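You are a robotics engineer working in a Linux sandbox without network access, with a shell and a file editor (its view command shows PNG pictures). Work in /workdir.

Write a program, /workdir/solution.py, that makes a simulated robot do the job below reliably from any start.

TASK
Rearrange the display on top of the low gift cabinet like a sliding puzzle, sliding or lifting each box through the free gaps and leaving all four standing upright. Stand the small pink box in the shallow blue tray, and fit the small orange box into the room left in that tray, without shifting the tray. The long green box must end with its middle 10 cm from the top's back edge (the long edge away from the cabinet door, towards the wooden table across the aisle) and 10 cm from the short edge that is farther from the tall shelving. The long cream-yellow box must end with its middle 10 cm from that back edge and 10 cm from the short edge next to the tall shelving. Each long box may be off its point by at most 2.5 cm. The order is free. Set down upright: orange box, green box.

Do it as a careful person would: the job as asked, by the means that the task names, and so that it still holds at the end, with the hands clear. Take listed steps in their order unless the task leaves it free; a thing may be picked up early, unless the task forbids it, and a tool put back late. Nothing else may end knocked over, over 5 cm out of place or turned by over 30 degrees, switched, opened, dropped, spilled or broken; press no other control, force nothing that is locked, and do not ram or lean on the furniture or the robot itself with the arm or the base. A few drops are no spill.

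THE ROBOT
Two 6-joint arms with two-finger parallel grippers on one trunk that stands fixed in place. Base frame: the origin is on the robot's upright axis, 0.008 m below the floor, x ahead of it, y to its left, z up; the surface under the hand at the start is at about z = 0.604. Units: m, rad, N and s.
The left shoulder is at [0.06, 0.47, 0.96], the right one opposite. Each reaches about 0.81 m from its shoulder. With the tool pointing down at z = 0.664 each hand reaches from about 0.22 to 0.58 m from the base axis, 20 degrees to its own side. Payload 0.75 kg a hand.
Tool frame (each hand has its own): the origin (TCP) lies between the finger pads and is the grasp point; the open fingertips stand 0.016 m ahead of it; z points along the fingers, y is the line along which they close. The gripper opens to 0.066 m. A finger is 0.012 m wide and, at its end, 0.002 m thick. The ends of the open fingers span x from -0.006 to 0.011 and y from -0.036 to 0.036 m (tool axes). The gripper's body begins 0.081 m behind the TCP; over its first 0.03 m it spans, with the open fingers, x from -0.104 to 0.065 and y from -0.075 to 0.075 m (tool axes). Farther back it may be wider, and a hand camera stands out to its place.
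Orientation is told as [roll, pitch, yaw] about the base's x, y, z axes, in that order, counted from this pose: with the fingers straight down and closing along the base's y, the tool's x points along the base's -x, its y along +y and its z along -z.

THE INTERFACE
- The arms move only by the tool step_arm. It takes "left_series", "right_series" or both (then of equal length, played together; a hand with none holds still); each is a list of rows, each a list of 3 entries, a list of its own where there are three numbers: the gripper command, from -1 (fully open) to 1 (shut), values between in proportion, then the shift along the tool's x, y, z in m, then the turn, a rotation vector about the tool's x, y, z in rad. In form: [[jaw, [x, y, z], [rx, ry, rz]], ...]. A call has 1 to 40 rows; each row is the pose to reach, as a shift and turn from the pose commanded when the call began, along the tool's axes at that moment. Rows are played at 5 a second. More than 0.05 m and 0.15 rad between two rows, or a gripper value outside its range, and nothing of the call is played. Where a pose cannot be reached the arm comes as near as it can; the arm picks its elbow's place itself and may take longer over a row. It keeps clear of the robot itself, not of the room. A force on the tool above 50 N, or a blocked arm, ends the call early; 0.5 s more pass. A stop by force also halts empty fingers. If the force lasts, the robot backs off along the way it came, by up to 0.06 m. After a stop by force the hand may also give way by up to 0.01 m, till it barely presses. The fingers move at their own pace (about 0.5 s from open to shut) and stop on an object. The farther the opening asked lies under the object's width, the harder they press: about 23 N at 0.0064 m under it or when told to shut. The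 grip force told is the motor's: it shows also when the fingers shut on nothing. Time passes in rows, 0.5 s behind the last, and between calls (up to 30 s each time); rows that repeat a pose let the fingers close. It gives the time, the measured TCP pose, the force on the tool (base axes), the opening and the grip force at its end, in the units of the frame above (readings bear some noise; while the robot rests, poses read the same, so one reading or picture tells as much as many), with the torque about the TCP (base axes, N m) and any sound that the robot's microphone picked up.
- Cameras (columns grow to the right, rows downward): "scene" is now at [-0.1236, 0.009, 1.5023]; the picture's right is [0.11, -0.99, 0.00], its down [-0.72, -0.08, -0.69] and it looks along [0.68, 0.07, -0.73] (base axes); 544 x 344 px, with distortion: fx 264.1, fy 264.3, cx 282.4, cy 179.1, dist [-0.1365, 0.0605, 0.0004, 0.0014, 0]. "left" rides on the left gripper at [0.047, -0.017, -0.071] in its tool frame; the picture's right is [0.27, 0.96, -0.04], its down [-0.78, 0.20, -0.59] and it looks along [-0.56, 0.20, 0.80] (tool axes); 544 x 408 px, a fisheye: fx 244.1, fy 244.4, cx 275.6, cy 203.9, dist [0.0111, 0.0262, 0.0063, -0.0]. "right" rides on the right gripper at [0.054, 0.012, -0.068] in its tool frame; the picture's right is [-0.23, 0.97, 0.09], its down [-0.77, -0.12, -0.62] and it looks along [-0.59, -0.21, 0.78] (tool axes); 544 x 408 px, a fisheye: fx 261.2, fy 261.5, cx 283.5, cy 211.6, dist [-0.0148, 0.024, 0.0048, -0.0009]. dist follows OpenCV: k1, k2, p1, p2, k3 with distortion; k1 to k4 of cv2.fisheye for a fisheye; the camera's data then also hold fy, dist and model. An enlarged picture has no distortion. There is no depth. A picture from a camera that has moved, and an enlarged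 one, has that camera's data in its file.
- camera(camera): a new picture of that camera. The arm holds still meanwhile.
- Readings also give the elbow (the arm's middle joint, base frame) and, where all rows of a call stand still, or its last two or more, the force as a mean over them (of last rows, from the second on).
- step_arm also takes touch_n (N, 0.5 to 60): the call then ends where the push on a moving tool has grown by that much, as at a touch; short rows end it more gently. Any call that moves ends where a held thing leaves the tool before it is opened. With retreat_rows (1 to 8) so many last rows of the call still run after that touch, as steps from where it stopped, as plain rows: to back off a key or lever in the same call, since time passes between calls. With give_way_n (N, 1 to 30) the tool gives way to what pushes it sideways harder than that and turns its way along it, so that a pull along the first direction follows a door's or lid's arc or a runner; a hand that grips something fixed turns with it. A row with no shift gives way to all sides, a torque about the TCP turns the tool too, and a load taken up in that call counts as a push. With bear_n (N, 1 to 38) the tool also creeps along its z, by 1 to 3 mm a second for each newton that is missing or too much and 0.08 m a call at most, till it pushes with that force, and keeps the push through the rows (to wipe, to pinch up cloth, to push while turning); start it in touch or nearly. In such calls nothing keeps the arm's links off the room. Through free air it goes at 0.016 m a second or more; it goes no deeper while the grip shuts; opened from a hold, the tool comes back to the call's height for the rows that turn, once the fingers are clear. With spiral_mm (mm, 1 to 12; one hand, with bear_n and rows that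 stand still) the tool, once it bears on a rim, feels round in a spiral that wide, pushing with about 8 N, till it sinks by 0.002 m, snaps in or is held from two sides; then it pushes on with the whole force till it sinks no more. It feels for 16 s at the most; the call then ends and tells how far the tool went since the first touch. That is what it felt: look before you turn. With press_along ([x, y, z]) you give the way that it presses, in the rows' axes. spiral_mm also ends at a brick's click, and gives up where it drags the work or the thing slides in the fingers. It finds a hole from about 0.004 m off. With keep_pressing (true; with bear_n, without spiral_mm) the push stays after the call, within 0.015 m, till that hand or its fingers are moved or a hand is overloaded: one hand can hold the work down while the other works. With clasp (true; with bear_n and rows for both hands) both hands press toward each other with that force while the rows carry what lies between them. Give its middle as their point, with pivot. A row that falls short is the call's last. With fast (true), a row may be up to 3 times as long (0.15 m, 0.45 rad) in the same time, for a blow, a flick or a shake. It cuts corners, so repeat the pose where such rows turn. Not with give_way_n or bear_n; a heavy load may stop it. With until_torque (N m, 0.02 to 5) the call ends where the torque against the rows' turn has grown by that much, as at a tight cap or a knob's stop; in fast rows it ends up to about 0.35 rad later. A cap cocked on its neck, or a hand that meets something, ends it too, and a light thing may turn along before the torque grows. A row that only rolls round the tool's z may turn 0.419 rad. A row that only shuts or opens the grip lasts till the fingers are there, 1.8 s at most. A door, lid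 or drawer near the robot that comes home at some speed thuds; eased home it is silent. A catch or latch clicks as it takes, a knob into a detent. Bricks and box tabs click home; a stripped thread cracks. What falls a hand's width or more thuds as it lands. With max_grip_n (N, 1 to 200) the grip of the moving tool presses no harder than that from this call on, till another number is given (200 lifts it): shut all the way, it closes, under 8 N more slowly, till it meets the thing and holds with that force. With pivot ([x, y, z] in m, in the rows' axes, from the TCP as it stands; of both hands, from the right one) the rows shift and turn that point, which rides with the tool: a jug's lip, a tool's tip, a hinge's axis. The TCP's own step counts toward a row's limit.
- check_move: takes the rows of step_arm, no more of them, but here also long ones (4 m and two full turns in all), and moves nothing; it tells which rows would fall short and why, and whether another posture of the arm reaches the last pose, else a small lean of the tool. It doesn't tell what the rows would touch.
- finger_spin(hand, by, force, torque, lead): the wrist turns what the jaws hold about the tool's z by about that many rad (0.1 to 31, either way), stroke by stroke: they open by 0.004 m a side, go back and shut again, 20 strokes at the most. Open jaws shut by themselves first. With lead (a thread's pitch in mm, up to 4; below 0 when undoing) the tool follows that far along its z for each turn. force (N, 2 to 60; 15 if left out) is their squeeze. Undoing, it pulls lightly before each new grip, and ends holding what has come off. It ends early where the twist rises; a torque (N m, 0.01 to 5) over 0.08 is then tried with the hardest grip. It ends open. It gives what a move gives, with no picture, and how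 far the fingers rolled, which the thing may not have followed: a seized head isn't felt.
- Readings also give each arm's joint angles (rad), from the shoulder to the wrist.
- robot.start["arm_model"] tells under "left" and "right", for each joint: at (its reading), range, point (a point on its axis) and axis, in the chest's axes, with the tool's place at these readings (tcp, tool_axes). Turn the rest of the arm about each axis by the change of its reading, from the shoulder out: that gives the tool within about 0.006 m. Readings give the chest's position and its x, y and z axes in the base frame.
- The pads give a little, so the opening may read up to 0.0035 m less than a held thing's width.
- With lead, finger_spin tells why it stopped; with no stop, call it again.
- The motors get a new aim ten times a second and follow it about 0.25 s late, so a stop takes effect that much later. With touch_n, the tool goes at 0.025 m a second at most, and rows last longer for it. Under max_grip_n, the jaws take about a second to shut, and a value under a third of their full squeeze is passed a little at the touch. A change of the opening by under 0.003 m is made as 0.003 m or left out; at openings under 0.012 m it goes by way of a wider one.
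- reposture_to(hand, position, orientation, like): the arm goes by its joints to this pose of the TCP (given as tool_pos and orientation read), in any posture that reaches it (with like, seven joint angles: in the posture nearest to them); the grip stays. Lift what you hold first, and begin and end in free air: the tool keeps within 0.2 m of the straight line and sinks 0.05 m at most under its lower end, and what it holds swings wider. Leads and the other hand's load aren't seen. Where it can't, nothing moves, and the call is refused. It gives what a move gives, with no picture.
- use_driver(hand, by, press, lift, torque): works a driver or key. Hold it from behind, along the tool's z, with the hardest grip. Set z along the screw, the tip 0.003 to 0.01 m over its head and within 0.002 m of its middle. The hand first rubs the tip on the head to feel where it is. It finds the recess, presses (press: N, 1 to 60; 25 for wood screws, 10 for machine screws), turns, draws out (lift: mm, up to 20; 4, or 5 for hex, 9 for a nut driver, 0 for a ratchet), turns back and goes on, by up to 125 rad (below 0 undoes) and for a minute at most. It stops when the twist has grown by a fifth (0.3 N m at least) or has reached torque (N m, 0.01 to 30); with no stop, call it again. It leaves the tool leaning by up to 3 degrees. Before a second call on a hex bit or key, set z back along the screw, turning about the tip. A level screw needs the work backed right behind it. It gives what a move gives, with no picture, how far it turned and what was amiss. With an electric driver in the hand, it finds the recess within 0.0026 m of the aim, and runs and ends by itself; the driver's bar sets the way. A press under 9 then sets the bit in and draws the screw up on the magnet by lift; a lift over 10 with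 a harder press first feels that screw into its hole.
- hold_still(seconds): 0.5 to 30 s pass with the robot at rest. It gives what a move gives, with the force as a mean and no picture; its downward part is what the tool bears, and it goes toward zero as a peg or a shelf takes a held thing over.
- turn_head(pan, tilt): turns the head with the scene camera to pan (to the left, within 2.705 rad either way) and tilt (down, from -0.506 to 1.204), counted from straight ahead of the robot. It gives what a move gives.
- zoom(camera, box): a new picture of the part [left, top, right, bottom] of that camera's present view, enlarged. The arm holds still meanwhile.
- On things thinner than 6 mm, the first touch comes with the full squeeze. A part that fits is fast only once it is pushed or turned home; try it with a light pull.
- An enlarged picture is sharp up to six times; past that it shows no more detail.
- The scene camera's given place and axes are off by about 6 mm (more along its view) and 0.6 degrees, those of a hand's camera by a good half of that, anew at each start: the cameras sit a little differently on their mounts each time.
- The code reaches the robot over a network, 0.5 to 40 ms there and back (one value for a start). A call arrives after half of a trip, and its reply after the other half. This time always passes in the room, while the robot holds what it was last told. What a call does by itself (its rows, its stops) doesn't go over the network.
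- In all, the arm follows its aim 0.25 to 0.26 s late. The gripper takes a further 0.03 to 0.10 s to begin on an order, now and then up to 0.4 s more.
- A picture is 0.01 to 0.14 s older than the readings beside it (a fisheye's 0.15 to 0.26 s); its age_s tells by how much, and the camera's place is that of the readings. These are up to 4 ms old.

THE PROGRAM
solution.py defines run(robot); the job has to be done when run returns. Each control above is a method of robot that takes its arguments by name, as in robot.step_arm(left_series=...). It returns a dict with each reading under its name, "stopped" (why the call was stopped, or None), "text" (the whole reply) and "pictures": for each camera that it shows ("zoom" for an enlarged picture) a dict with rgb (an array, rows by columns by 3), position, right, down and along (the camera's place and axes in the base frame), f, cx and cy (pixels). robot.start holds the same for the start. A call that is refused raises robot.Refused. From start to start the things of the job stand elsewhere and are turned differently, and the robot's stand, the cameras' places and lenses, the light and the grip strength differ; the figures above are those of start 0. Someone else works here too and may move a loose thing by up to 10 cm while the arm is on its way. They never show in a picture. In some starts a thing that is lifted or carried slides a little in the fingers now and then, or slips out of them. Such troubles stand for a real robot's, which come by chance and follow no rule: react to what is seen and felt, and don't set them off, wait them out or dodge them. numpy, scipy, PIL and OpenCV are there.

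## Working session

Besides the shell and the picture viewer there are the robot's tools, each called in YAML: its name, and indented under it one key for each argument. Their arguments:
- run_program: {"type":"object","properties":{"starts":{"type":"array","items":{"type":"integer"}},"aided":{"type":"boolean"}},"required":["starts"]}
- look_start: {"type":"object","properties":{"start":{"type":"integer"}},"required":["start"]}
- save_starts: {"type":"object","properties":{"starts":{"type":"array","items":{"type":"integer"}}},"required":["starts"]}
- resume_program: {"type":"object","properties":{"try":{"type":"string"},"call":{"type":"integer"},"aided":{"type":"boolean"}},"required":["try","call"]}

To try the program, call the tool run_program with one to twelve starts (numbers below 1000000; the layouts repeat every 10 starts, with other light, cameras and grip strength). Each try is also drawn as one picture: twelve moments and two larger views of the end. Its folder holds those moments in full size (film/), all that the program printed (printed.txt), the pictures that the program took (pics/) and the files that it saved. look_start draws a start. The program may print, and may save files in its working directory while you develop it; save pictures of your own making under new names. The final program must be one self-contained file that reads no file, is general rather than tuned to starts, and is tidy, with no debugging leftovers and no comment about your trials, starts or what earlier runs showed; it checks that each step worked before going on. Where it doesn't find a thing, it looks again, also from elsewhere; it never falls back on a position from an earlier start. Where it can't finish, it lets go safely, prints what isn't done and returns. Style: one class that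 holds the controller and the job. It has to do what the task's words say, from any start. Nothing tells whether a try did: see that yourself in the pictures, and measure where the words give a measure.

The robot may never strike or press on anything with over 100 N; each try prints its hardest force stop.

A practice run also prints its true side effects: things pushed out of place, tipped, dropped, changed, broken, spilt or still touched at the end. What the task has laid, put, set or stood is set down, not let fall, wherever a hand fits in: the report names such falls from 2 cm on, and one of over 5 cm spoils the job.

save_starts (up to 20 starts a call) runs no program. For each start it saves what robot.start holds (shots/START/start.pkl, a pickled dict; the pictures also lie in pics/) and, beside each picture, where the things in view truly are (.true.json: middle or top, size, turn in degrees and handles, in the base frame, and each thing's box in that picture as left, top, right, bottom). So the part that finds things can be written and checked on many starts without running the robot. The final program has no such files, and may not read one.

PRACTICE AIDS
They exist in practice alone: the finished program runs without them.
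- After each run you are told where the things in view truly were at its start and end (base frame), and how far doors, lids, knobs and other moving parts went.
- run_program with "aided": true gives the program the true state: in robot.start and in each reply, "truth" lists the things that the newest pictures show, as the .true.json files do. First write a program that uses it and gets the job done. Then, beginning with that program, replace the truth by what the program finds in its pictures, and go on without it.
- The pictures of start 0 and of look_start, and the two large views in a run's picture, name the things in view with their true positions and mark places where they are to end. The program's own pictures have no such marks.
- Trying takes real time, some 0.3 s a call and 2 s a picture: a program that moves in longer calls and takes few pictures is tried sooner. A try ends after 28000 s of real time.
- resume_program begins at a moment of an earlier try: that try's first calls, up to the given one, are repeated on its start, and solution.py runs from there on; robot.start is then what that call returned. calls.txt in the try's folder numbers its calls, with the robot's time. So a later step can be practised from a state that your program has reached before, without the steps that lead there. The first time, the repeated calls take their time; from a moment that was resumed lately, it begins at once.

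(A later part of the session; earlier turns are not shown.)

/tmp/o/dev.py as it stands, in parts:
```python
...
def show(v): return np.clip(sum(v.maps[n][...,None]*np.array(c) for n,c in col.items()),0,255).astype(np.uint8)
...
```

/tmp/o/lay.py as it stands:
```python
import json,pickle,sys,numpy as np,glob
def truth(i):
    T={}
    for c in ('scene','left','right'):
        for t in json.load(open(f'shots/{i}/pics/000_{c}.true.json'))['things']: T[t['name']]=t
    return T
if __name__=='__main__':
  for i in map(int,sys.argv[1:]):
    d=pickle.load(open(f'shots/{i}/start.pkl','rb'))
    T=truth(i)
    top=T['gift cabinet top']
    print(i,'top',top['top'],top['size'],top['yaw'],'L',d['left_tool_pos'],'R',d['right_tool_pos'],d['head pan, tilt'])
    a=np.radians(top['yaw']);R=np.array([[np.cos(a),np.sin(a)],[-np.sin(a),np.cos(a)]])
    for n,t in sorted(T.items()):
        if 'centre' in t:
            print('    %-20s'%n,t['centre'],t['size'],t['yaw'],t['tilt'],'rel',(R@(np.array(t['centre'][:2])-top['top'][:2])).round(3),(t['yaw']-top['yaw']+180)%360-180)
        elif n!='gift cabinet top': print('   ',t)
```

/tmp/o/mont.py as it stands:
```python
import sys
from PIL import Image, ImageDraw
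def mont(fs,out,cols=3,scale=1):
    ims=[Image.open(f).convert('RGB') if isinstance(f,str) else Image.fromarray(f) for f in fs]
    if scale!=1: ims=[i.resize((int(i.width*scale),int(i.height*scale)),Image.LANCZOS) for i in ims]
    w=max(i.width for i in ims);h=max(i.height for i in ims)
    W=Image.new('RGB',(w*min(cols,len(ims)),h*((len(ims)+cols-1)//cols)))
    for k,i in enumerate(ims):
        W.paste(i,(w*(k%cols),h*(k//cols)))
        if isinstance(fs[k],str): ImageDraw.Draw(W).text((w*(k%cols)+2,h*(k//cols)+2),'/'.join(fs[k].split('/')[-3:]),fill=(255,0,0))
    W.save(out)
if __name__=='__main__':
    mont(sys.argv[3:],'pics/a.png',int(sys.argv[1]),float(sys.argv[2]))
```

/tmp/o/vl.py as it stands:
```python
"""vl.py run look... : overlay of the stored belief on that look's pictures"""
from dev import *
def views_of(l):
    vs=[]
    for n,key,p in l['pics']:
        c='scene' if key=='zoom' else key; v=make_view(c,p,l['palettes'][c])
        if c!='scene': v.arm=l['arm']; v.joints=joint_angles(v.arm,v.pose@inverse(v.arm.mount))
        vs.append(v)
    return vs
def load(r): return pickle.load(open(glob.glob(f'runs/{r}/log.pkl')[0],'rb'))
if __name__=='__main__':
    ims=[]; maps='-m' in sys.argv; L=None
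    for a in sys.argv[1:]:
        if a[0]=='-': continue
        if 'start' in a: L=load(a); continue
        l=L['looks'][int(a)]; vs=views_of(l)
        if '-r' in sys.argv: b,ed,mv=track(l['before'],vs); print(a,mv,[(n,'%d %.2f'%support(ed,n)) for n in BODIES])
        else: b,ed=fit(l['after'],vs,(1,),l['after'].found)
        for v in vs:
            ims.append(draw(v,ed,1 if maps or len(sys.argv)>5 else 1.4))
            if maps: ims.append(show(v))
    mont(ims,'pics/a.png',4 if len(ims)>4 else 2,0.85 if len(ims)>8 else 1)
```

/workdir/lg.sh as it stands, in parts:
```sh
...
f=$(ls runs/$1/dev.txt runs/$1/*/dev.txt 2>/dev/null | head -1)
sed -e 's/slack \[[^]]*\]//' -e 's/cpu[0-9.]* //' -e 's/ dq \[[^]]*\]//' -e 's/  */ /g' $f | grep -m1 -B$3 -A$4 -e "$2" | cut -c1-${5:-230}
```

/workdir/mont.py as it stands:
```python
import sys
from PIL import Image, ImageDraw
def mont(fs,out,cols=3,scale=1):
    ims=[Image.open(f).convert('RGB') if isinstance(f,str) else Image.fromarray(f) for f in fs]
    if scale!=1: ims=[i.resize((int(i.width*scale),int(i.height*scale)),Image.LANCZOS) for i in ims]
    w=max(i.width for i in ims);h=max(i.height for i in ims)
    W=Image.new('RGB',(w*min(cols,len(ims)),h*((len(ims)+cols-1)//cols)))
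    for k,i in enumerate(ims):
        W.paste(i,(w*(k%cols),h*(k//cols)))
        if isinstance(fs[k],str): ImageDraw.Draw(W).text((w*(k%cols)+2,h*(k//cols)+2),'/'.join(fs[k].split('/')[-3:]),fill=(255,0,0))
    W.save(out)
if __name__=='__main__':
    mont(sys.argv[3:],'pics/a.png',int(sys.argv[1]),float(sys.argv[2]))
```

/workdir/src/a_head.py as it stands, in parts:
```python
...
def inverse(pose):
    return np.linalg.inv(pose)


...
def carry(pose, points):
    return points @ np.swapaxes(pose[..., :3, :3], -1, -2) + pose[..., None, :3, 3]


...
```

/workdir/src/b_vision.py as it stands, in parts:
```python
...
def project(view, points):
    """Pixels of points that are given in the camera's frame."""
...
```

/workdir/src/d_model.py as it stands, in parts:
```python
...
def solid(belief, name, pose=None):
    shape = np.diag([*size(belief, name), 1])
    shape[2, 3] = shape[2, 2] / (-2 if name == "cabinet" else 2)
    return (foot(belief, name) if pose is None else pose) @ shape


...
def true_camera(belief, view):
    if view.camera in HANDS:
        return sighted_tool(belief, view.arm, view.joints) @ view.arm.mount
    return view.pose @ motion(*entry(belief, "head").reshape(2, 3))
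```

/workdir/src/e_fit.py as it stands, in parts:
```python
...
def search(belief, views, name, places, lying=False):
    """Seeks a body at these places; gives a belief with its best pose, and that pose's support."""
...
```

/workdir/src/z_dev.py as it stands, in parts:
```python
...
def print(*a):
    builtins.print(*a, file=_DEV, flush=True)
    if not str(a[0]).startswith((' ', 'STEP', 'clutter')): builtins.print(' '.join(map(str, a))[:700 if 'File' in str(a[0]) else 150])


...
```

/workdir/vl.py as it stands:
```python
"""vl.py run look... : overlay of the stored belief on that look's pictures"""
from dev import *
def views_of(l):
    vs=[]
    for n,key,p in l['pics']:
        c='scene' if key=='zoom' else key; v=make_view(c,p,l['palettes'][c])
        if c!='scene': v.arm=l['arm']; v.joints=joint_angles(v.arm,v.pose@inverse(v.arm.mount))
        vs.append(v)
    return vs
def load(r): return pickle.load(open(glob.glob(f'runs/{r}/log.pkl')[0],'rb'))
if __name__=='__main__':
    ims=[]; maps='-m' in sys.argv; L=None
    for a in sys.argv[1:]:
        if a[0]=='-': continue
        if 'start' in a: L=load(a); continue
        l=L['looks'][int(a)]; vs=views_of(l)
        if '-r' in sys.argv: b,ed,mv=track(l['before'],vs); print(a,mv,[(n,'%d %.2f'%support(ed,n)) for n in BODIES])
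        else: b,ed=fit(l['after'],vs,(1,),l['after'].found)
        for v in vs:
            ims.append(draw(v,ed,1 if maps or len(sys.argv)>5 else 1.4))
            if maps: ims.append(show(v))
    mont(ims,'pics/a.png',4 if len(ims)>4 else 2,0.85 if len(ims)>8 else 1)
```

```bash
cd /workdir && grep -v "drive\|jaws" runs/039_start131617/dev.txt | sed -e 's/slack \[[^]]*\]//' -e 's/cpu[0-9.]* //' -e 's/  */ /g' | cut -c1-220 | head -70
```

```text
clutter 3.14 0.367
clutter 0 0.026
 look0 #21 t17 cab 98/86 tra 100/49 pin 85/48 ora 60/51 gre 86/66 cre 82/75 
 look1 #24 t20 cab 97/139 tra 100/86 pin 83/87 ora 54/85 gre 91/126 cre 81/97 hand 88/249 
STEP green left free lean 0 grasp [ 0. 0. 100.2] goal [514.4 314.5 602.6] 48 vias 0 cost 1.04
 look2 #27 t32 cab 98/137 tra 100/49 pin 86/61 ora 68/50 gre 80/151 cre 79/73 hand 87/147 
STEP green left free lean 0 grasp [ 0. 0. 100.1] goal [513.7 311.9 604.3] 48 vias 0 cost 0.69
 look3 #31 t41 cab 98/134 tra 100/49 pin 86/68 ora 72/50 gre 82/153 cre 79/73 hand 85/164 
 look4 #34 t44 cab 98/112 tra 100/49 pin 84/58 ora 64/50 gre 81/144 cre 81/74 hand 84/131 
 look5 #38 t53 cab 98/125 tra 100/49 pin 89/56 ora 74/50 gre 83/137 cre 78/74 hand 86/122 HELD [-1.4 0.2] depth 17.7 lean 0.1 side -0.2 twist 0.1 gap -5.9 
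STEP green left held lean 0 grasp [ -1.4 0.2 100.3] goal [514.4 312.9 605.1] 48 vias 0 cost 0.63
 look6 #41 t59 cab 96/125 tra 100/83 pin 86/51 ora 70/50 gre 87/124 cre 82/74 hand 88/143 HELD [-2.1 0.4] depth 17.8 lean -0.2 side -0.2 twist 0.1 gap -5.9 
STEP green left held lean -0 grasp [ -2.1 0.4 100.2] goal [514.6 313.2 604.9] 48 vias 0 cost 0.36
 look7 #44 t65 cab 95/127 tra 100/87 pin 86/51 ora 75/49 gre 80/114 cre 79/74 hand 88/145 HELD [-2.7 0.4] depth 17.9 lean -0.2 side -0.2 twist 0.1 gap -5.9 
 look8 #50 t73 cab 94/152 tra 100/75 pin 86/51 ora 73/49 gre 83/144 cre 82/74 hand 86/168 
STEP cream right free lean 20 grasp [ 0. 0. 99.4] goal [535. -72.7 604.9] 63 vias 0 cost 1.19
 look9 #54 t90 cab 97/136 tra 100/67 pin 86/51 ora 68/72 gre 91/60 cre 77/174 hand 81/189 
STEP cream right free lean 20 grasp [ 0. 0. 99.3] goal [536.5 -70.3 604.2] 63 vias 0 cost 1.12
 look10 #58 t97 cab 96/132 tra 100/62 pin 92/51 ora 74/79 gre 88/59 cre 78/171 hand 87/195 
 look11 #61 t100 cab 96/118 tra 100/48 pin 86/51 ora 78/64 gre 88/59 cre 85/151 hand 92/138 
 look12 #65 t107 cab 93/113 tra 100/56 pin 84/50 ora 75/65 gre 86/60 cre 87/147 hand 91/133 HELD [-0.2 0. ] depth 19.9 lean 19.5 side 0.2 twist -0.1 gap -0.9 
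STEP cream right held lean 20 grasp [-0.2 0. 97.5] goal [537.2 -75.5 604.1] 63 vias 0 cost 1.03
 look13 #68 t111 cab 94/97 tra 100/48 pin 84/64 ora 70/99 gre 95/60 cre 83/151 hand 84/171 HELD [ 0.3 -0.1] depth 20.4 lean 19.3 side 0.2 twist -0.1 gap -0.9 
STEP cream right held lean 19 grasp [ 0.3 -0.1 97. ] goal [536.8 -75.7 604.1] 63 vias 0 cost 0.92
 look14 #71 t116 cab 96/101 tra 100/48 pin 85/61 ora 73/90 gre 88/60 cre 81/148 hand 89/164 HELD [ 0.2 -0.1] depth 20.2 lean 19.3 side 0.1 twist -0.1 gap -0.9 
 look15 #77 t124 cab 94/126 tra 100/74 pin 80/88 ora 55/101 gre 95/65 cre 77/170 hand 76/270 
STEP orange left free lean -10 grasp [ 0. 0. 88.8] goal [560.3 197.1 608.1] 191 vias 2 cost 1.43
 look16 #82 t141 cab 95/114 tra 100/81 pin 89/49 ora 88/106 gre 92/68 cre 79/117 hand 95/208 
STEP orange left free lean -10 grasp [ 0. 0. 88.8] goal [560.4 197.3 608.1] 191 vias 2 cost 1.09
 look17 #86 t145 cab 96/94 tra 100/65 pin 78/76 ora 91/137 gre 92/57 cre 74/112 hand 87/249 
 look18 #89 t149 cab 95/83 tra 100/36 pin 53/82 ora 73/165 gre 79/34 cre 72/99 hand 64/226 
 look19 #93 t157 cab 96/83 tra 100/55 pin 81/75 ora 75/151 gre 84/44 cre 78/83 hand 76/210 HELD [-1.8 -0.2] depth 18.7 lean -9.0 side -0.2 twist -0.1 gap -7.7 
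STEP orange left held lean -9 grasp [-1.8 -0.2 88.4] goal [560.6 197.4 608.5] 191 vias 2 cost 0.97
 look20 #96 t162 cab 95/106 tra 92/38 pin 94/50 ora 88/136 gre 92/113 cre 80/106 hand 92/247 HELD [-1.7 -0.1] depth 19.1 lean -9.0 side -0.1 twist -0.0 gap -7.7 
STEP orange left held lean -9 grasp [-1.7 -0.1 88.2] goal [560.7 197.1 608.3] 191 vias 0 cost 0.69
 look21 #99 t167 cab 95/87 tra 98/87 pin 98/50 ora 82/134 gre 68/124 cre 81/87 hand 77/244 HELD [-1.9 -0.3] depth 19.1 lean -9.0 side -0.2 twist -0.1 gap -7.7 
STEP orange left held lean -9 grasp [-1.9 -0.3 88.1] goal [560.2 197.3 608.1] 191 vias 0 cost 0.39
 look22 #102 t170 cab 95/90 tra 96/90 pin 96/50 ora 78/128 gre 75/116 cre 82/84 hand 80/235 HELD [-1.8 0.1] depth 19.1 lean -9.1 side -0.1 twist -0.0 gap -7.7 
 look23 #108 t178 cab 94/111 tra 89/68 pin 94/50 ora 53/102 gre 54/139 cre 83/89 hand 64/217 
STEP pink left free lean 30 grasp [ 0. 0. 99.9] goal [574.3 124. 608. ] 11 vias 2 cost 2.85
 look24 #111 t185 cab 95/168 tra 81/37 pin 97/111 ora 15/53 gre 72/127 cre 77/97 hand 74/319 
STEP pink left free lean 30 grasp [ 0. 0. 99.9] goal [574.3 123.8 606.8] 11 vias 2 cost 2.53
 look25 #115 t191 cab 96/111 tra 96/30 pin 94/127 ora 17/52 gre 68/106 cre 75/87 hand 72/297 
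 look26 #118 t195 cab 96/95 tra 83/48 pin 96/170 ora 54/59 gre 62/77 cre 78/80 hand 86/290 MOVED [('orange', 45)] MISSING ['orange'] ERR orange [ 12.4 -19.3 0.6] tilt 0
Trouble: something isn't where it was
 look27 #122 t201 cab 95/167 tra 72/33 pin 96/106 ora 12/49 gre 67/127 cre 78/100 hand 76/312 MOVED [] MISSING ['orange'] ERR orange [ 10.3 -20.4 0.6] tilt 0
 look28 #126 t210 cab 93/75 tra 82/39 pin 96/51 ora 0/48 gre 85/63 cre 79/74 ERR orange [ 9.3 -21.9 0.6] tilt 0
 look29 #129 t214 cab 95/121 tra 87/71 pin 93/89 ora 32/76 gre 85/112 cre 79/100 hand 80/225 MOVED [('orange', 54)] MISSING [] ERR orange [-2.4 4.6 0.6] tilt 0
STEP pink left free lean 30 grasp [ 0. 0. 100.] goal [574.3 123.9 606.3] 11 vias 2 cost 2.79
 look30 #132 t220 cab 97/169 tra 76/34 pin 98/111 ora 19/52 gre 67/128 cre 77/104 hand 75/324 ERR orange [-2.1 4.6 0.6] tilt 0
STEP pink left free lean 30 grasp [ 0. 0. 100.1] goal [574.5 123.8 606.3] 11 vias 2 cost 2.48
 look31 #137 t226 cab 96/112 tra 96/29 pin 95/128 ora 16/56 gre 68/107 cre 78/91 hand 71/301 ERR orange [-2. 4.7 0.6] tilt 0
 look32 #140 t231 cab 96/96 tra 86/45 pin 95/171 ora 50/63 gre 56/80 cre 79/82 hand 84/292 MOVED [('orange', 52)] MISSING ['orange'] ERR orange [ 12.1 -17.7 0.6] tilt 0
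Trouble: something isn't where it was
 look33 #144 t237 cab 95/166 tra 67/34 pin 97/107 ora 12/50 gre 63/129 cre 78/103 hand 75/312 MOVED [] MISSING ['orange'] ERR orange [ 12.3 -17.9 0.5] tilt 0
 look34 #148 t246 cab 92/75 tra 82/39 pin 98/51 ora 0/46 gre 85/62 cre 79/74 MOVED [] MISSING ['orange'] ERR orange [ 12.5 -18. 0.5] tilt 0
 look35 #151 t250 cab 94/122 tra 87/73 pin 93/89 ora 32/79 gre 87/111 cre 79/98 hand 81/228 MOVED [('orange', 38)] MISSING [] 
STEP pink left free lean 30 grasp [ 0. 0. 100.1] goal [574.4 123.9 606.1] 11 vias 2 cost 2.82
 look36 #154 t256 cab 96/168 tra 74/31 pin 97/110 ora 13/51 gre 68/125 cre 79/104 hand 75/315 
STEP pink left free lean 30 grasp [ 0. 0. 100.2] goal [574.5 123.9 606.1] 11 vias 2 cost 2.52
 look37 #159 t263 cab 97/111 tra 100/28 pin 91/127 ora 19/51 gre 67/104 cre 74/91 hand 72/292 
 look38 #162 t267 cab 96/96 tra 84/45 pin 97/172 ora 52/63 gre 59/79 cre 76/82 hand 85/292 MOVED [('orange', 53)] MISSING [] ERR orange [ 11.7 -22.7 0.5] tilt 0
Trouble: something isn't where it was
 look39 #166 t274 cab 94/167 tra 63/33 pin 99/106 ora 12/50 gre 65/131 cre 82/104 hand 76/313 ERR orange [ 11.5 -22.1 0.5] tilt 0
STEP orange left free lean -20 grasp [ 0. 0. 89.2] goal [560.1 197.3 606.1] 191 vias 0 cost 1.20
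 look40 #169 t281 cab 92/104 tra 95/68 pin 94/51 ora 41/74 gre 66/84 cre 80/135 hand 67/171 MOVED [('orange', 48)] MISSING [] ERR orange [-28.6 -5.7 0.5] tilt 0
STEP orange left free lean -10 grasp [ 0. 0. 99.2] goal [560. 197.3 606. ] 11 vias 0 cost 1.19
 look41 #172 t287 cab 94/117 tra 96/66 pin 96/51 ora 28/100 gre 57/152 cre 84/97 hand 55/238 ERR orange [-28.7 -5.3 0.5] tilt 0
STEP orange left free lean -10 grasp [ 0. 0. 99.2] goal [559.7 197.4 605.9] 11 vias 0 cost 0.93
 look42 #177 t294 cab 92/97 tra 87/116 pin 98/51 ora 50/126 gre 59/163 cre 85/101 hand 64/307 MOVED [('orange', 30)] MISSING [] 
```

```bash
cd /workdir && grep -v "drive\|jaws" runs/039_start131617/dev.txt | sed -e 's/slack \[[^]]*\]//' -e 's/cpu[0-9.]* //' -e 's/  */ /g' | cut -c1-200 | tail -n +71 | grep -v STEP | head -50; cat dev.py | head -80; python3 vl.py 039_start131617 -m 0 25 26 28
```

```text
Trouble: something isn't where it was
 look43 #181 t299 cab 95/117 tra 87/82 pin 96/51 ora 42/106 gre 56/146 cre 85/98 hand 62/249 
 look44 #184 t306 cab 95/169 tra 74/35 pin 98/111 ora 15/51 gre 69/127 cre 81/103 hand 76/319 
 look45 #188 t312 cab 96/112 tra 96/29 pin 97/127 ora 15/51 gre 67/104 cre 78/91 hand 72/294 
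 look46 #191 t316 cab 96/96 tra 84/46 pin 95/171 ora 53/62 gre 56/79 cre 78/82 hand 85/290 MOVED [('orange', 40)] MISSING ['orange'] ERR orange [ 11.2 -16.6 0.5] tilt 0
Trouble: something isn't where it was
 look47 #195 t322 cab 95/166 tra 64/34 pin 96/106 ora 10/49 gre 66/130 cre 79/102 hand 74/311 MOVED [] MISSING ['orange'] ERR orange [ 11.2 -16.2 0.5] tilt 0
 look48 #199 t332 cab 93/75 tra 82/40 pin 98/51 ora 0/46 gre 87/62 cre 81/75 MOVED [] MISSING ['orange'] ERR orange [ 11.2 -16.4 0.5] tilt 0
 look49 #202 t335 cab 93/121 tra 88/69 pin 92/90 ora 36/72 gre 88/111 cre 80/101 hand 81/227 MOVED [('orange', 35)] MISSING [] 
 look50 #205 t341 cab 95/169 tra 75/37 pin 96/110 ora 17/45 gre 69/128 cre 80/103 hand 75/318 
 look51 #209 t346 cab 95/112 tra 100/27 pin 92/127 ora 13/51 gre 66/106 cre 76/90 hand 72/293 
 look52 #212 t351 cab 95/96 tra 88/43 pin 96/169 ora 49/63 gre 56/79 cre 74/83 hand 84/287 MOVED [('orange', 43)] MISSING ['orange'] ERR orange [ 10.8 -17.5 0.5] tilt 0
Trouble: something isn't where it was
 look53 #216 t357 cab 95/168 tra 61/36 pin 95/107 ora 12/48 gre 67/127 cre 81/106 hand 76/312 MOVED [] MISSING ['orange'] ERR orange [ 10.3 -17.7 0.5] tilt 0
 look54 #220 t366 cab 93/75 tra 82/39 pin 96/51 ora 0/46 gre 82/62 cre 80/75 MOVED [] MISSING ['orange'] ERR orange [ 10. -17.9 0.5] tilt 0
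 look55 #223 t370 cab 95/121 tra 85/71 pin 92/90 ora 34/72 gre 83/112 cre 79/100 hand 78/228 MOVED [('orange', 37)] MISSING [] 
 look56 #226 t376 cab 96/169 tra 74/35 pin 97/110 ora 17/46 gre 70/127 cre 79/103 hand 76/319 
 look57 #230 t381 cab 96/112 tra 100/27 pin 95/128 ora 11/54 gre 70/107 cre 74/91 hand 71/297 
 look58 #234 t387 cab 96/96 tra 85/42 pin 97/173 ora 46/65 gre 55/79 cre 79/83 hand 83/292 MOVED [('orange', 49)] MISSING [] ERR orange [ 15.6 -23.8 0.4] tilt 0
Trouble: something isn't where it was
 look59 #238 t393 cab 96/166 tra 64/37 pin 97/107 ora 8/49 gre 68/129 cre 79/105 hand 76/309 ERR orange [ 15.2 -23.4 0.4] tilt 0
 look60 #241 t400 cab 93/107 tra 81/76 pin 96/51 ora 40/69 gre 68/82 cre 82/137 hand 67/176 MOVED [('orange', 53)] MISSING [] ERR orange [-31.5 -6.4 0.4] tilt 0
 look61 #244 t406 cab 95/119 tra 88/90 pin 98/51 ora 44/107 gre 54/156 cre 85/103 hand 63/277 MOVED [('orange', 34)] MISSING [] 
 look62 #247 t414 cab 95/168 tra 69/33 pin 97/111 ora 17/51 gre 69/127 cre 77/105 hand 76/318 
 look63 #251 t419 cab 97/112 tra 100/27 pin 93/128 ora 16/53 gre 67/106 cre 75/92 hand 73/299 
 look64 #254 t423 cab 96/96 tra 88/42 pin 97/168 ora 49/61 gre 55/80 cre 78/82 hand 84/285 MOVED [('orange', 37)] MISSING ['orange'] ERR orange [ 10.9 -15.7 0.4] tilt 0
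Trouble: something isn't where it was
 look65 #258 t430 cab 95/166 tra 67/31 pin 96/107 ora 19/52 gre 65/128 cre 78/106 hand 73/315 MOVED [('orange', 34)] MISSING [] ERR orange [7.4 1.5 0.4] tilt 0
 look66 #262 t436 cab 96/111 tra 87/32 pin 94/128 ora 29/47 gre 67/105 cre 77/90 hand 74/292 MOVED [('orange', 44)] MISSING [] ERR orange [ 0. -19.7 0.4] tilt 0
Trouble: something isn't where it was
 look67 #266 t442 cab 95/166 tra 60/33 pin 97/107 ora 22/44 gre 66/127 cre 78/104 hand 77/306 ERR orange [ -0.8 -18.9 0.4] tilt 0
 look68 #270 t448 cab 96/116 tra 82/28 pin 92/128 ora 29/61 gre 73/103 cre 78/95 hand 73/306 ERR orange [ 0. -17.6 0.4] tilt 0
 look69 #273 t452 cab 97/94 tra 94/34 pin 97/168 ora 62/59 gre 67/70 cre 78/85 hand 91/274 ERR orange [ 0. -15.5 0.4] tilt 0
 look70 #277 t460 cab 95/99 tra 91/36 pin 96/148 ora 54/61 gre 77/75 cre 76/85 hand 85/274 HELD [-20.8 -0.2] depth 7.8 lean 30.1 side -0.2 twist -0.2 gap -7.0 ERR orange [ 0. -15.1 0. ] tilt 0
 look71 #280 t465 cab 98/115 tra 85/40 pin 87/131 ora 30/26 gre 81/58 cre 80/119 hand 87/280 HELD [-20.3 -0.1] depth 8.0 lean 29.4 side -0.4 twist -0.2 gap -7.0 ERR orange [ -0.5 -14.4 0.2] tilt 0
 look72 #283 t470 cab 97/126 tra 72/48 pin 100/110 ora 25/119 gre 77/84 cre 83/113 hand 70/331 HELD [-20.4 -0.3] depth 7.7 lean 29.0 side -0.5 twist -0.2 gap -7.0 MOVED [('orange', 34)] MISSING [] 
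 look73 #286 t475 cab 95/118 tra 76/42 pin 100/109 ora 27/106 gre 74/70 cre 79/123 hand 71/312 HELD [-20.5 -0.3] depth 7.8 lean 28.9 side -0.6 twist -0.1 gap -7.0 
 look74 #292 t484 cab 94/146 tra 74/66 pin 93/90 ora 29/81 gre 69/133 cre 86/104 hand 72/288 
 look75 #294 t494 cab 95/74 tra 65/38 pin 97/45 ora 43/44 gre 86/69 cre 81/74 
END real 1125 looks 76
 tips [(51, array([-2.2, 1.9, -3.3]), array([-2.6, 2. , -0.3])), (3, array([ 3.7, 2.3, -1.5]), array([3.7, 2.4, 2.2]))]
import glob,pickle,sys,time
for _f in sorted(glob.glob('src/[a-y]_*.py')): exec(compile(open(_f).read(),_f,'exec'))
from mont import mont
np.set_printoptions(precision=1,suppress=True,linewidth=220)
col={'cabinet':(150,110,60),'pink':(255,0,200),'tray':(0,100,255),'orange':(255,60,0),'cream':(255,255,0),'green':(0,180,0),'room':(200,200,200)}
NAME={'gift':'cabinet','jelly':'pink','coin':'tray','pudding':'orange','butter':'cream','matcha':'green'}
def show(v): return np.clip(sum(v.maps[n][...,None]*np.array(c) for n,c in col.items()),0,255).astype(np.uint8)
def tru(T): return {NAME[t['name'].split()[0]]:t for t in T if t['name'].split()[0] in NAME and 'door' not in t['name']}
def draw(v,edges,k=1.5):
    im=cv2.resize(v.rgb.astype(np.uint8),None,fx=k,fy=k,interpolation=cv2.INTER_CUBIC)
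    for e in edges:
        if e.view is v:
            for p,t,o,c in zip(e.pixels,e.trust,e.open,e.crease):
                if o: cv2.circle(im,tuple(int(x) for x in ((p+.5)*k*16-8)),16,((0,255,255) if c else (0,0,0)) if t>.5 else (255,0,0),-1,cv2.LINE_AA,4)
    return im
def err(b,T,n):
    t=T[n]; f=foot(b,n); c=t['top'] if n=='cabinet' else np.array(t['centre'])-(0,0,t['size'][2]/2)
    return np.r_[(f[:3,3]-c)*1e3,wrap(np.degrees(heading(f))-t['yaw'],180)]
def true_belief(T):
    b=first_belief(); s=T['cabinet']['size'][0]/.56
    entry(b,'scale')[:]=s-1; entry(b,'floor')[:]=T['cabinet']['top'][2]-FLOOR-.61*s
    for n,t in T.items(): entry(b,n)[:]=(*t.get('centre',t.get('top'))[:2],0,np.radians(t['yaw']),0,0)
    b.found=list(BODIES); return b
```

View /workdir/pics/a.png

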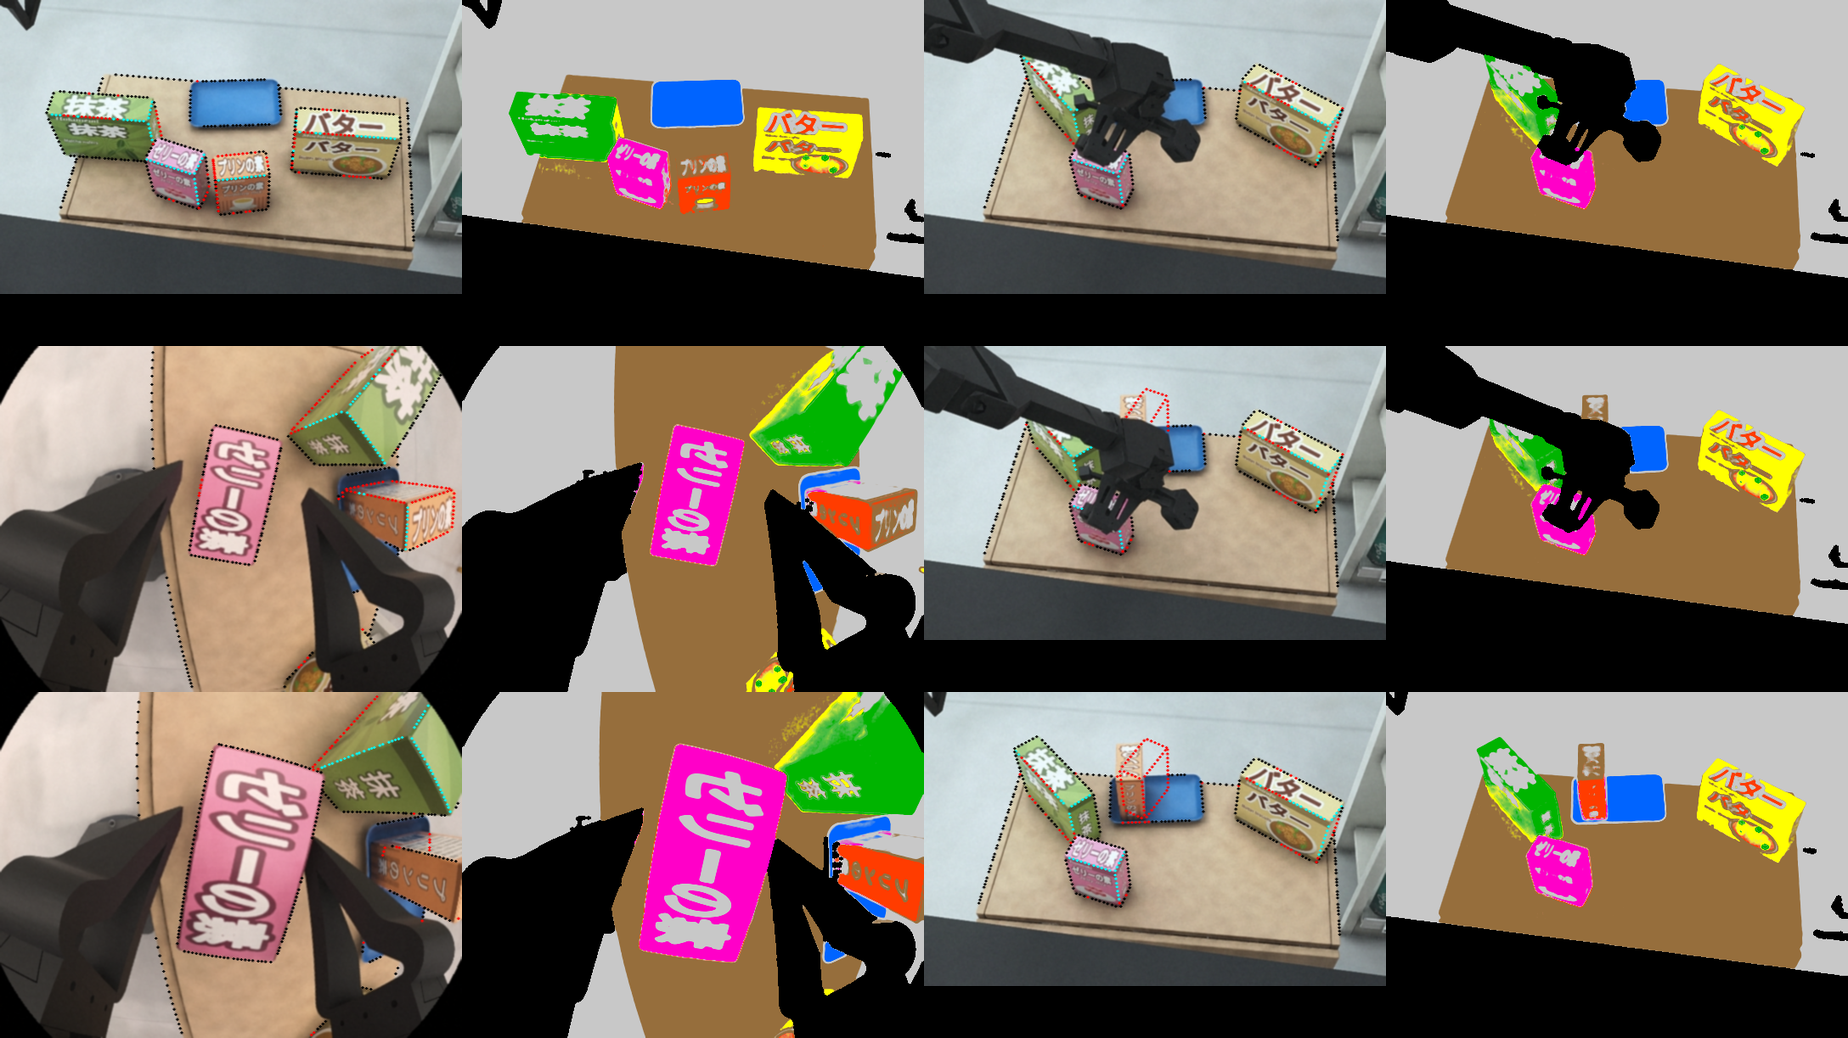

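```bash
cd /workdir && for f in t24.py t28.py t27.py t26.py t25.py; do echo "=== $f"; cat $f; done; ls runs/*/log.pkl | wc -l; ls runs/*/log.pkl | cut -c6-8 | uniq -c; nproc; free -g; du -sh runs
```

```text
=== t24.py
import re,glob,numpy as np,sys
for f in sorted(glob.glob('runs/%s*/dev.txt'%sys.argv[1])):
    out=[]; name=None; F=None
    for line in open(f):
        m=re.match(r'STEP (\w+) .*free .*grasp \[\s*(\S+)\s+(\S+)\s+(\S+)\s*\]',line)
        if m: name=m[1]
        m=re.search(r'jaws #\d+ 0.0 -> (\S+), (\S+) N',line)
        if m: F=m[2]; out.append('%s %s:'%(name[0],F))
        m=re.search(r'HELD .* depth (\S+) lean',line)
        if m and out: out[-1]+=' %d'%round(float(m[1]))
        if line.startswith('Trouble') and 'left the tool' in line: out[-1]+=' OUT'
    print(f[5:8],f[14:16],' | '.join(out))
=== t28.py
from dev import *
import lay
# start: cabinet(x,y,yaw) tray0 tray1(x,y,yaw) pink orange cream green
E={31410:((.43,.094,-89),(.464,.086),(.464,.086,-179),(.423,.085,-89),(.49,.087,1),(.489,-.092),(.479,.283)),
42721:((.432,.094,-92),(.51,.101),(.511,.101,94),(.509,.141,4),(.515,.071,4),(.478,-.086),(.487,.273)),
53832:((.427,.129,-86),(.5,.107),(.5,.107,76),(.51,.148,-14),(.492,.076,-14),(.492,-.055),(.467,.321)),
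64943:((.472,-.033,-90),(.511,-.061),(.511,-.061,165),(.536,-.066,-105),(.467,-.048,-105),(.523,-.218),(.523,.146)),
75054:((.514,.454,86),(.497,.449),(.497,.449,78),(.487,.405,168),(.507,.495,-12),(.465,.668),(.435,.25)),
86165:((.422,.067,-86),(.508,.09),(.509,.089,-165),(.465,.079,105),(.54,.097,-75),(.486,-.111),(.458,.253)),
97276:((.478,-.356,51),(.43,-.337),(.43,-.337,-123),(.406,-.377,-33),(.455,-.297,-33),(.562,-.141),(.286,-.482)),
108387:((.472,.12,-87),(.57,.153),(.571,.153,-79),(.576,.122,-169),(.563,.194,11),(.536,-.068),(.519,.314)),
119498:((.464,-.088,-89),(.498,-.095),(.498,-.095,173),(.529,-.1,-97),(.453,-.09,-97),(.52,-.27),(.511,.095)),
120509:((.427,.095,-85),(.471,.126),(.471,.126,4),(.507,.129,-87),(.431,.122,93),(.49,-.078),(.461,.276)),
131617:((.472,.12,-87),(.57,.153),(.57,.153,-79),(.576,.12,-169),(.563,.195,11),(.537,-.077),(.517,.314)),
142723:((.472,-.033,-90),(.511,-.06),(.511,-.06,165),(.536,-.068,-105),(.469,-.05,-105),(.523,-.218),(.523,.148))}
F=lambda p:frame(p[0],p[1],0,np.radians(p[2]) if len(p)>2 else 0)
for st,(c,t0,t,p,o,cr,g) in E.items():
    b=true_belief(tru(lay.truth(st%10).values())); L,W,_=size(b,'cabinet'); out=[]
    for q,s in((cr,1),(g,-1)):
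        x,y=(inverse(F(c))@F(q))[:2,3]; d=np.array([W/2-y,L/2-s*x])*1e3; out.append('back %.0f end %.0f off %.0f'%(*d,np.linalg.norm(d-100)))
    m=[1e3*(size(b,'tray')/2-np.abs(carry(inverse(F(t))@solid(b,n,F(q)),lattice(*[(-.5,.5)]*2,[-.5]))).max(0))[:2].min() for n,q in(('pink',p),('orange',o))]
    print(st,'cream',out[0],'| green',out[1],'| inside rim',np.round(m),'| tray moved %.1f'%(1e3*np.hypot(t[0]-t0[0],t[1]-t0[1])))
=== t27.py
from dev import *
import json
from PIL import Image
out=[]
for r in sorted(glob.glob('runs/02[5-9]*')+glob.glob('runs/036*')):
    try: D=pickle.load(open(r+'/log.pkl','rb'))
    except Exception: continue
    for cam in ('scene','left','right'):
        ps=[D['start']['pictures'][cam]]+([p for n,k,p in D['pics'] if k in('scene','zoom')] if cam=='scene' else [p for l in D['looks'] for n,k,p in l['pics'] if k==cam])[:2]
        if max(np.mean(np.asarray(p['rgb']).min(2)>248) for p in ps)<.005: continue
        ev,near=map(np.vstack,zip(*map(plain_pixels,ps))); out.append((round(float(np.mean(near.min(1)>248)),2),round(float(np.mean(ev.min(1)>248)),2),r[5:],cam))
print(sorted(out)[::-1][:8])
=== t26.py
"""camera extremes over all saved/run starts"""
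from dev import *
import json,re
from PIL import Image
D={}
for d in glob.glob('shots/*')+glob.glob('runs/02[2-9]*')+glob.glob('runs/03*'): D[int(re.findall(r'\d+$',d)[0])]=d
rows=[]
for st,d in D.items():
    for cam in ('scene','left','right'):
        try: a=np.array(Image.open(f'{d}/pics/000_{cam}.png').convert('RGB'))
        except Exception: continue
        f=a.astype(np.float32); g=cv2.GaussianBlur(f,(0,0),.8); L=g.mean(2); plain=(roughness(g,2)<.11)&(L>.55*np.percentile(L,90))
        grey=commonest(chroma_of(g[plain]),(0,-.03),.3)
        rows.append(dict(st=st,cam=cam,ran=d.startswith('runs'),p75=np.percentile(L,75),clip=100*np.mean(a.max(2)>252),rg=100*grey[0],gb=100*grey[1],grain=10*np.median(np.abs(f-g)[plain]),sharp=np.percentile(np.abs(g-cv2.GaussianBlur(g,(0,0),1)).mean(2),99.5)/np.percentile(L,75)*100))
pickle.dump(rows,open('cams.pkl','wb')); print(len(D))
for cams in (('scene',),('left','right')):
    R=[r for r in rows if r['cam'] in cams]
    for k in ('p75','clip','rg','gb','grain','sharp'):
        R.sort(key=lambda r:r[k]); f=lambda r:'%d%s%s:%.0f'%(r['st'],r['cam'][0],'*'*r['ran'],r[k])
        print(k,*map(f,R[:4]*(k not in('clip','grain'))),'| %.0f |'%R[len(R)//2][k],*map(f,R[-4-4*(k=='clip'):]))
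=== t25.py
import re,glob,numpy as np,sys
for f in sorted(glob.glob('runs/%s*/dev.txt'%sys.argv[1])):
    out=[]; name=None; W=None
    for line in open(f):
        m=re.match(r'STEP (\w+) .*free',line)
        if m: name=m[1]
        m=re.search(r'jaws #\d+ (\S+) -> (\S+), (\S+) N',line)
        if m and float(m[1])>0: W=float(m[1])-15
        elif m and name!='cream': out.append('%s %s/%.1f(%d%%)'%(name[0],m[3],W-float(m[2]),100*(1-float(m[2])/W)))
    print(f[5:8],f[14:16],' | '.join(sorted(out)))
154
      1 003
      3 004
     10 005
      1 006
      1 010
      1 011
      4 012
     10 013
     12 014
     12 015
     12 022
     12 023
      8 024
     12 025
      6 026
     12 027
     12 029
     12 036
     12 037
      1 039
2
               total        used        free      shared  buff/cache   available
Mem:               3           0           3           0           0           3
Swap:              0           0           0
12G	runs
```

```bash
cd /workdir && cat > t29.py <<'E'
import re,glob,numpy as np
rows=[]
for f in sorted(glob.glob('runs/02[2-9]*/dev.txt')+glob.glob('runs/03*/dev.txt')):
    S={k:[] for k in('tra','pin','ora','gre','cre')}; mv=[]
    for l in open(f):
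        if l.startswith('  look'):
            for k in S:
                m=re.search(k+r' (\d+)/(\d+)',l)
                if int(m[2])>20: S[k].append(int(m[1]))
            if 'MOVED' in l: mv.append(l.split()[0]+l[l.index('MOVED')+5:].strip()[:50])
    if S['ora']: rows.append((np.percentile(S['ora'],20),f[5:-8],[int(np.percentile(S[k],20)) for k in S],len(mv),mv[:2]))
rows.sort(key=lambda r:r[0])
for r in rows[:25]: print(r[1:])
print(len(rows),np.median([r[2] for r in rows],0))
for r in rows[25:]:
    if r[3]: print(r[1:])
for k in range(5): print(k,sorted((r[2][k],r[1]) for r in rows)[:5])
E
python3 t29.py; cat > v23.py <<'E'
from vl import *
L=load('039_start131617')['looks']
ims=[]
for k in (25,29):
  for v in views_of(L[k]):
    pal=L[k]['palettes'][v.camera]; print(v.camera,pal.grey*100,pal.wood*100,pal.level)
    b=L[25]['after']; c=project(v,carry(inverse(true_camera(L[k]['after'],v))@solid(b,'orange'),np.zeros((1,3))))[0].astype(int)
    sl=np.s_[max(0,c[1]-70):c[1]+70,max(0,c[0]-70):c[0]+70]
    ims+=[cv2.resize(x[sl],(460,460),interpolation=cv2.INTER_NEAREST) for x in(v.rgb.astype(np.uint8),show(v))]
mont(ims,'pics/a.png',4,1)
E
python3 v23.py
```

```text
('039_start131617', [75, 86, 15, 66, 77], 25, ["look26[('orange', 45)] MISSING ['orange']  ERR orange [ ", "look27[] MISSING ['orange']  ERR orange [ 10.3 -20.4   0"])
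('022_start37', [99, 81, 31, 52, 85], 0, [])
('037_start9188', [77, 57, 38, 88, 36], 0, [])
('024_start31', [80, 82, 53, 72, 72], 3, ["look7[('pink', 17)] MISSING []  ERR pink [ 4.3 -0.7 -4.", "look10[('pink', 16)] MISSING []  ERR pink [ 1.7  2.2 -1."])
('036_start20005', [63, 73, 57, 76, 73], 0, [])
('023_start37', [91, 78, 58, 82, 83], 0, [])
('022_start12', [75, 76, 60, 85, 71], 2, ["look0[('orange', 44)] MISSING []  ERR orange [42.8  2.4", "look3[('orange', 43)] MISSING []"])
('022_start36', [100, 98, 61, 65, 0], 4, ["look0[] MISSING ['cream']  ERR cream [-479.4 -267.4    ", "look1[] MISSING ['cream']  ERR cream [-478.7 -267.9    "])
('027_start64', [63, 81, 62, 73, 42], 3, ["look1[('pink', 12)] MISSING []", "look11[('cream', 16)] MISSING []  ERR cream [-11.2 -10.3"])
('027_start67', [89, 64, 62, 86, 78], 0, [])
('029_start5744', [66, 90, 65, 71, 46], 0, [])
('036_start13', [72, 77, 65, 86, 41], 0, [])
('029_start3522', [84, 70, 65, 80, 71], 0, [])
('023_start36', [88, 89, 66, 65, 26], 0, [])
('023_start49', [93, 90, 66, 73, 79], 0, [])
('036_start195', [66, 64, 66, 77, 59], 0, [])
('029_start12413', [80, 80, 66, 87, 79], 0, [])
('027_start62', [80, 83, 67, 76, 49], 0, [])
('025_start53', [53, 91, 67, 89, 78], 1, ["look1[('tray', 16), ('pink', 14), ('orange', 14), ('gre"])
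('027_start68', [85, 78, 67, 86, 80], 0, [])
('027_start45', [65, 66, 67, 76, 46], 0, [])
('037_start23', [86, 88, 68, 87, 73], 0, [])
('026_start41', [92, 80, 68, 70, 77], 0, [])
('025_start51', [88, 67, 69, 81, 63], 0, [])
('036_start179', [96, 89, 69, 77, 79], 0, [])
98 [80. 83. 75. 76. 73.]
('024_start49', [95, 88, 69, 75, 80], 2, ["look20[('pink', 16)] MISSING []  ERR pink [-8.1  0.3 -7.", "look22[('pink', 22)] MISSING []  ERR pink [-0.5  0.9 -0."])
('024_start45', [74, 64, 70, 74, 45], 3, ["look6[('orange', 30)] MISSING []  ERR orange [ 2.   3.6", "look12[('orange', 36)] MISSING []  ERR orange [-10.8  -3"])
('022_start16', [87, 93, 71, 71, 73], 1, ["look1[('orange', 13)] MISSING []"])
('024_start42', [73, 76, 73, 79, 59], 1, ["look8[('pink', 16)] MISSING []  ERR pink [-0.  -0.4 -0."])
('026_start53', [82, 90, 75, 88, 76], 1, ["look1[('tray', 16), ('pink', 14), ('orange', 14), ('gre"])
('024_start43', [79, 83, 78, 90, 76], 1, ["look13[('pink', 75)] MISSING []  ERR pink [-1.4 -1.1  2."])
('036_start2411', [67, 78, 78, 79, 73], 1, ["look1[('tray', 12), ('green', 12)] MISSING []"])
('023_start41', [81, 78, 79, 73, 77], 1, ["look6[('cream', 84)] MISSING []"])
('024_start46', [91, 92, 80, 66, 55], 4, ["look6[('pink', 16)] MISSING []  ERR pink [ 5.1 -2.  -6.", "look7[('pink', 14)] MISSING []  ERR pink [-6.2  3.9 -7."])
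('024_start34', [84, 76, 81, 78, 71], 2, ["look6[('pink', 21)] MISSING []  ERR pink [-4.5  0.  -8.", "look9[('pink', 21)] MISSING []  ERR pink [ 1.1  1.4 -5."])
('026_start50', [72, 75, 84, 78, 58], 1, ["look30[('cream', 33)] MISSING []"])
('025_start57', [84, 86, 85, 78, 75], 2, ["look33[('tray', 51), ('orange', 20)] MISSING []  ERR tra", "look36[('pink', 30)] MISSING []"])
('029_start2411', [97, 72, 85, 78, 69], 1, ["look1[('tray', 12), ('green', 12)] MISSING []"])
0 [(44, '025_start55'), (46, '023_start43'), (52, '027_start61'), (53, '025_start53'), (55, '029_start6855')]
1 [(57, '037_start9188'), (60, '022_start35'), (61, '023_start45'), (62, '037_start157'), (64, '024_start45')]
2 [(15, '039_start131617'), (31, '022_start37'), (38, '037_start9188'), (53, '024_start31'), (57, '036_start20005')]
3 [(52, '022_start37'), (65, '022_start36'), (65, '023_start36'), (66, '024_start46'), (66, '039_start131617')]
4 [(0, '022_start36'), (26, '023_start36'), (36, '037_start9188'), (41, '027_start66'), (41, '036_start13')]
scene [-6.6 -0.8] [17.3 18.3] 167.03836
left [5.1 3.6] [15.4 20.2] 173.57458
scene [-6.6 -0.8] [17.3 18.3] 167.03836
left [5.1 3.6] [15.4 20.2] 173.57458
```

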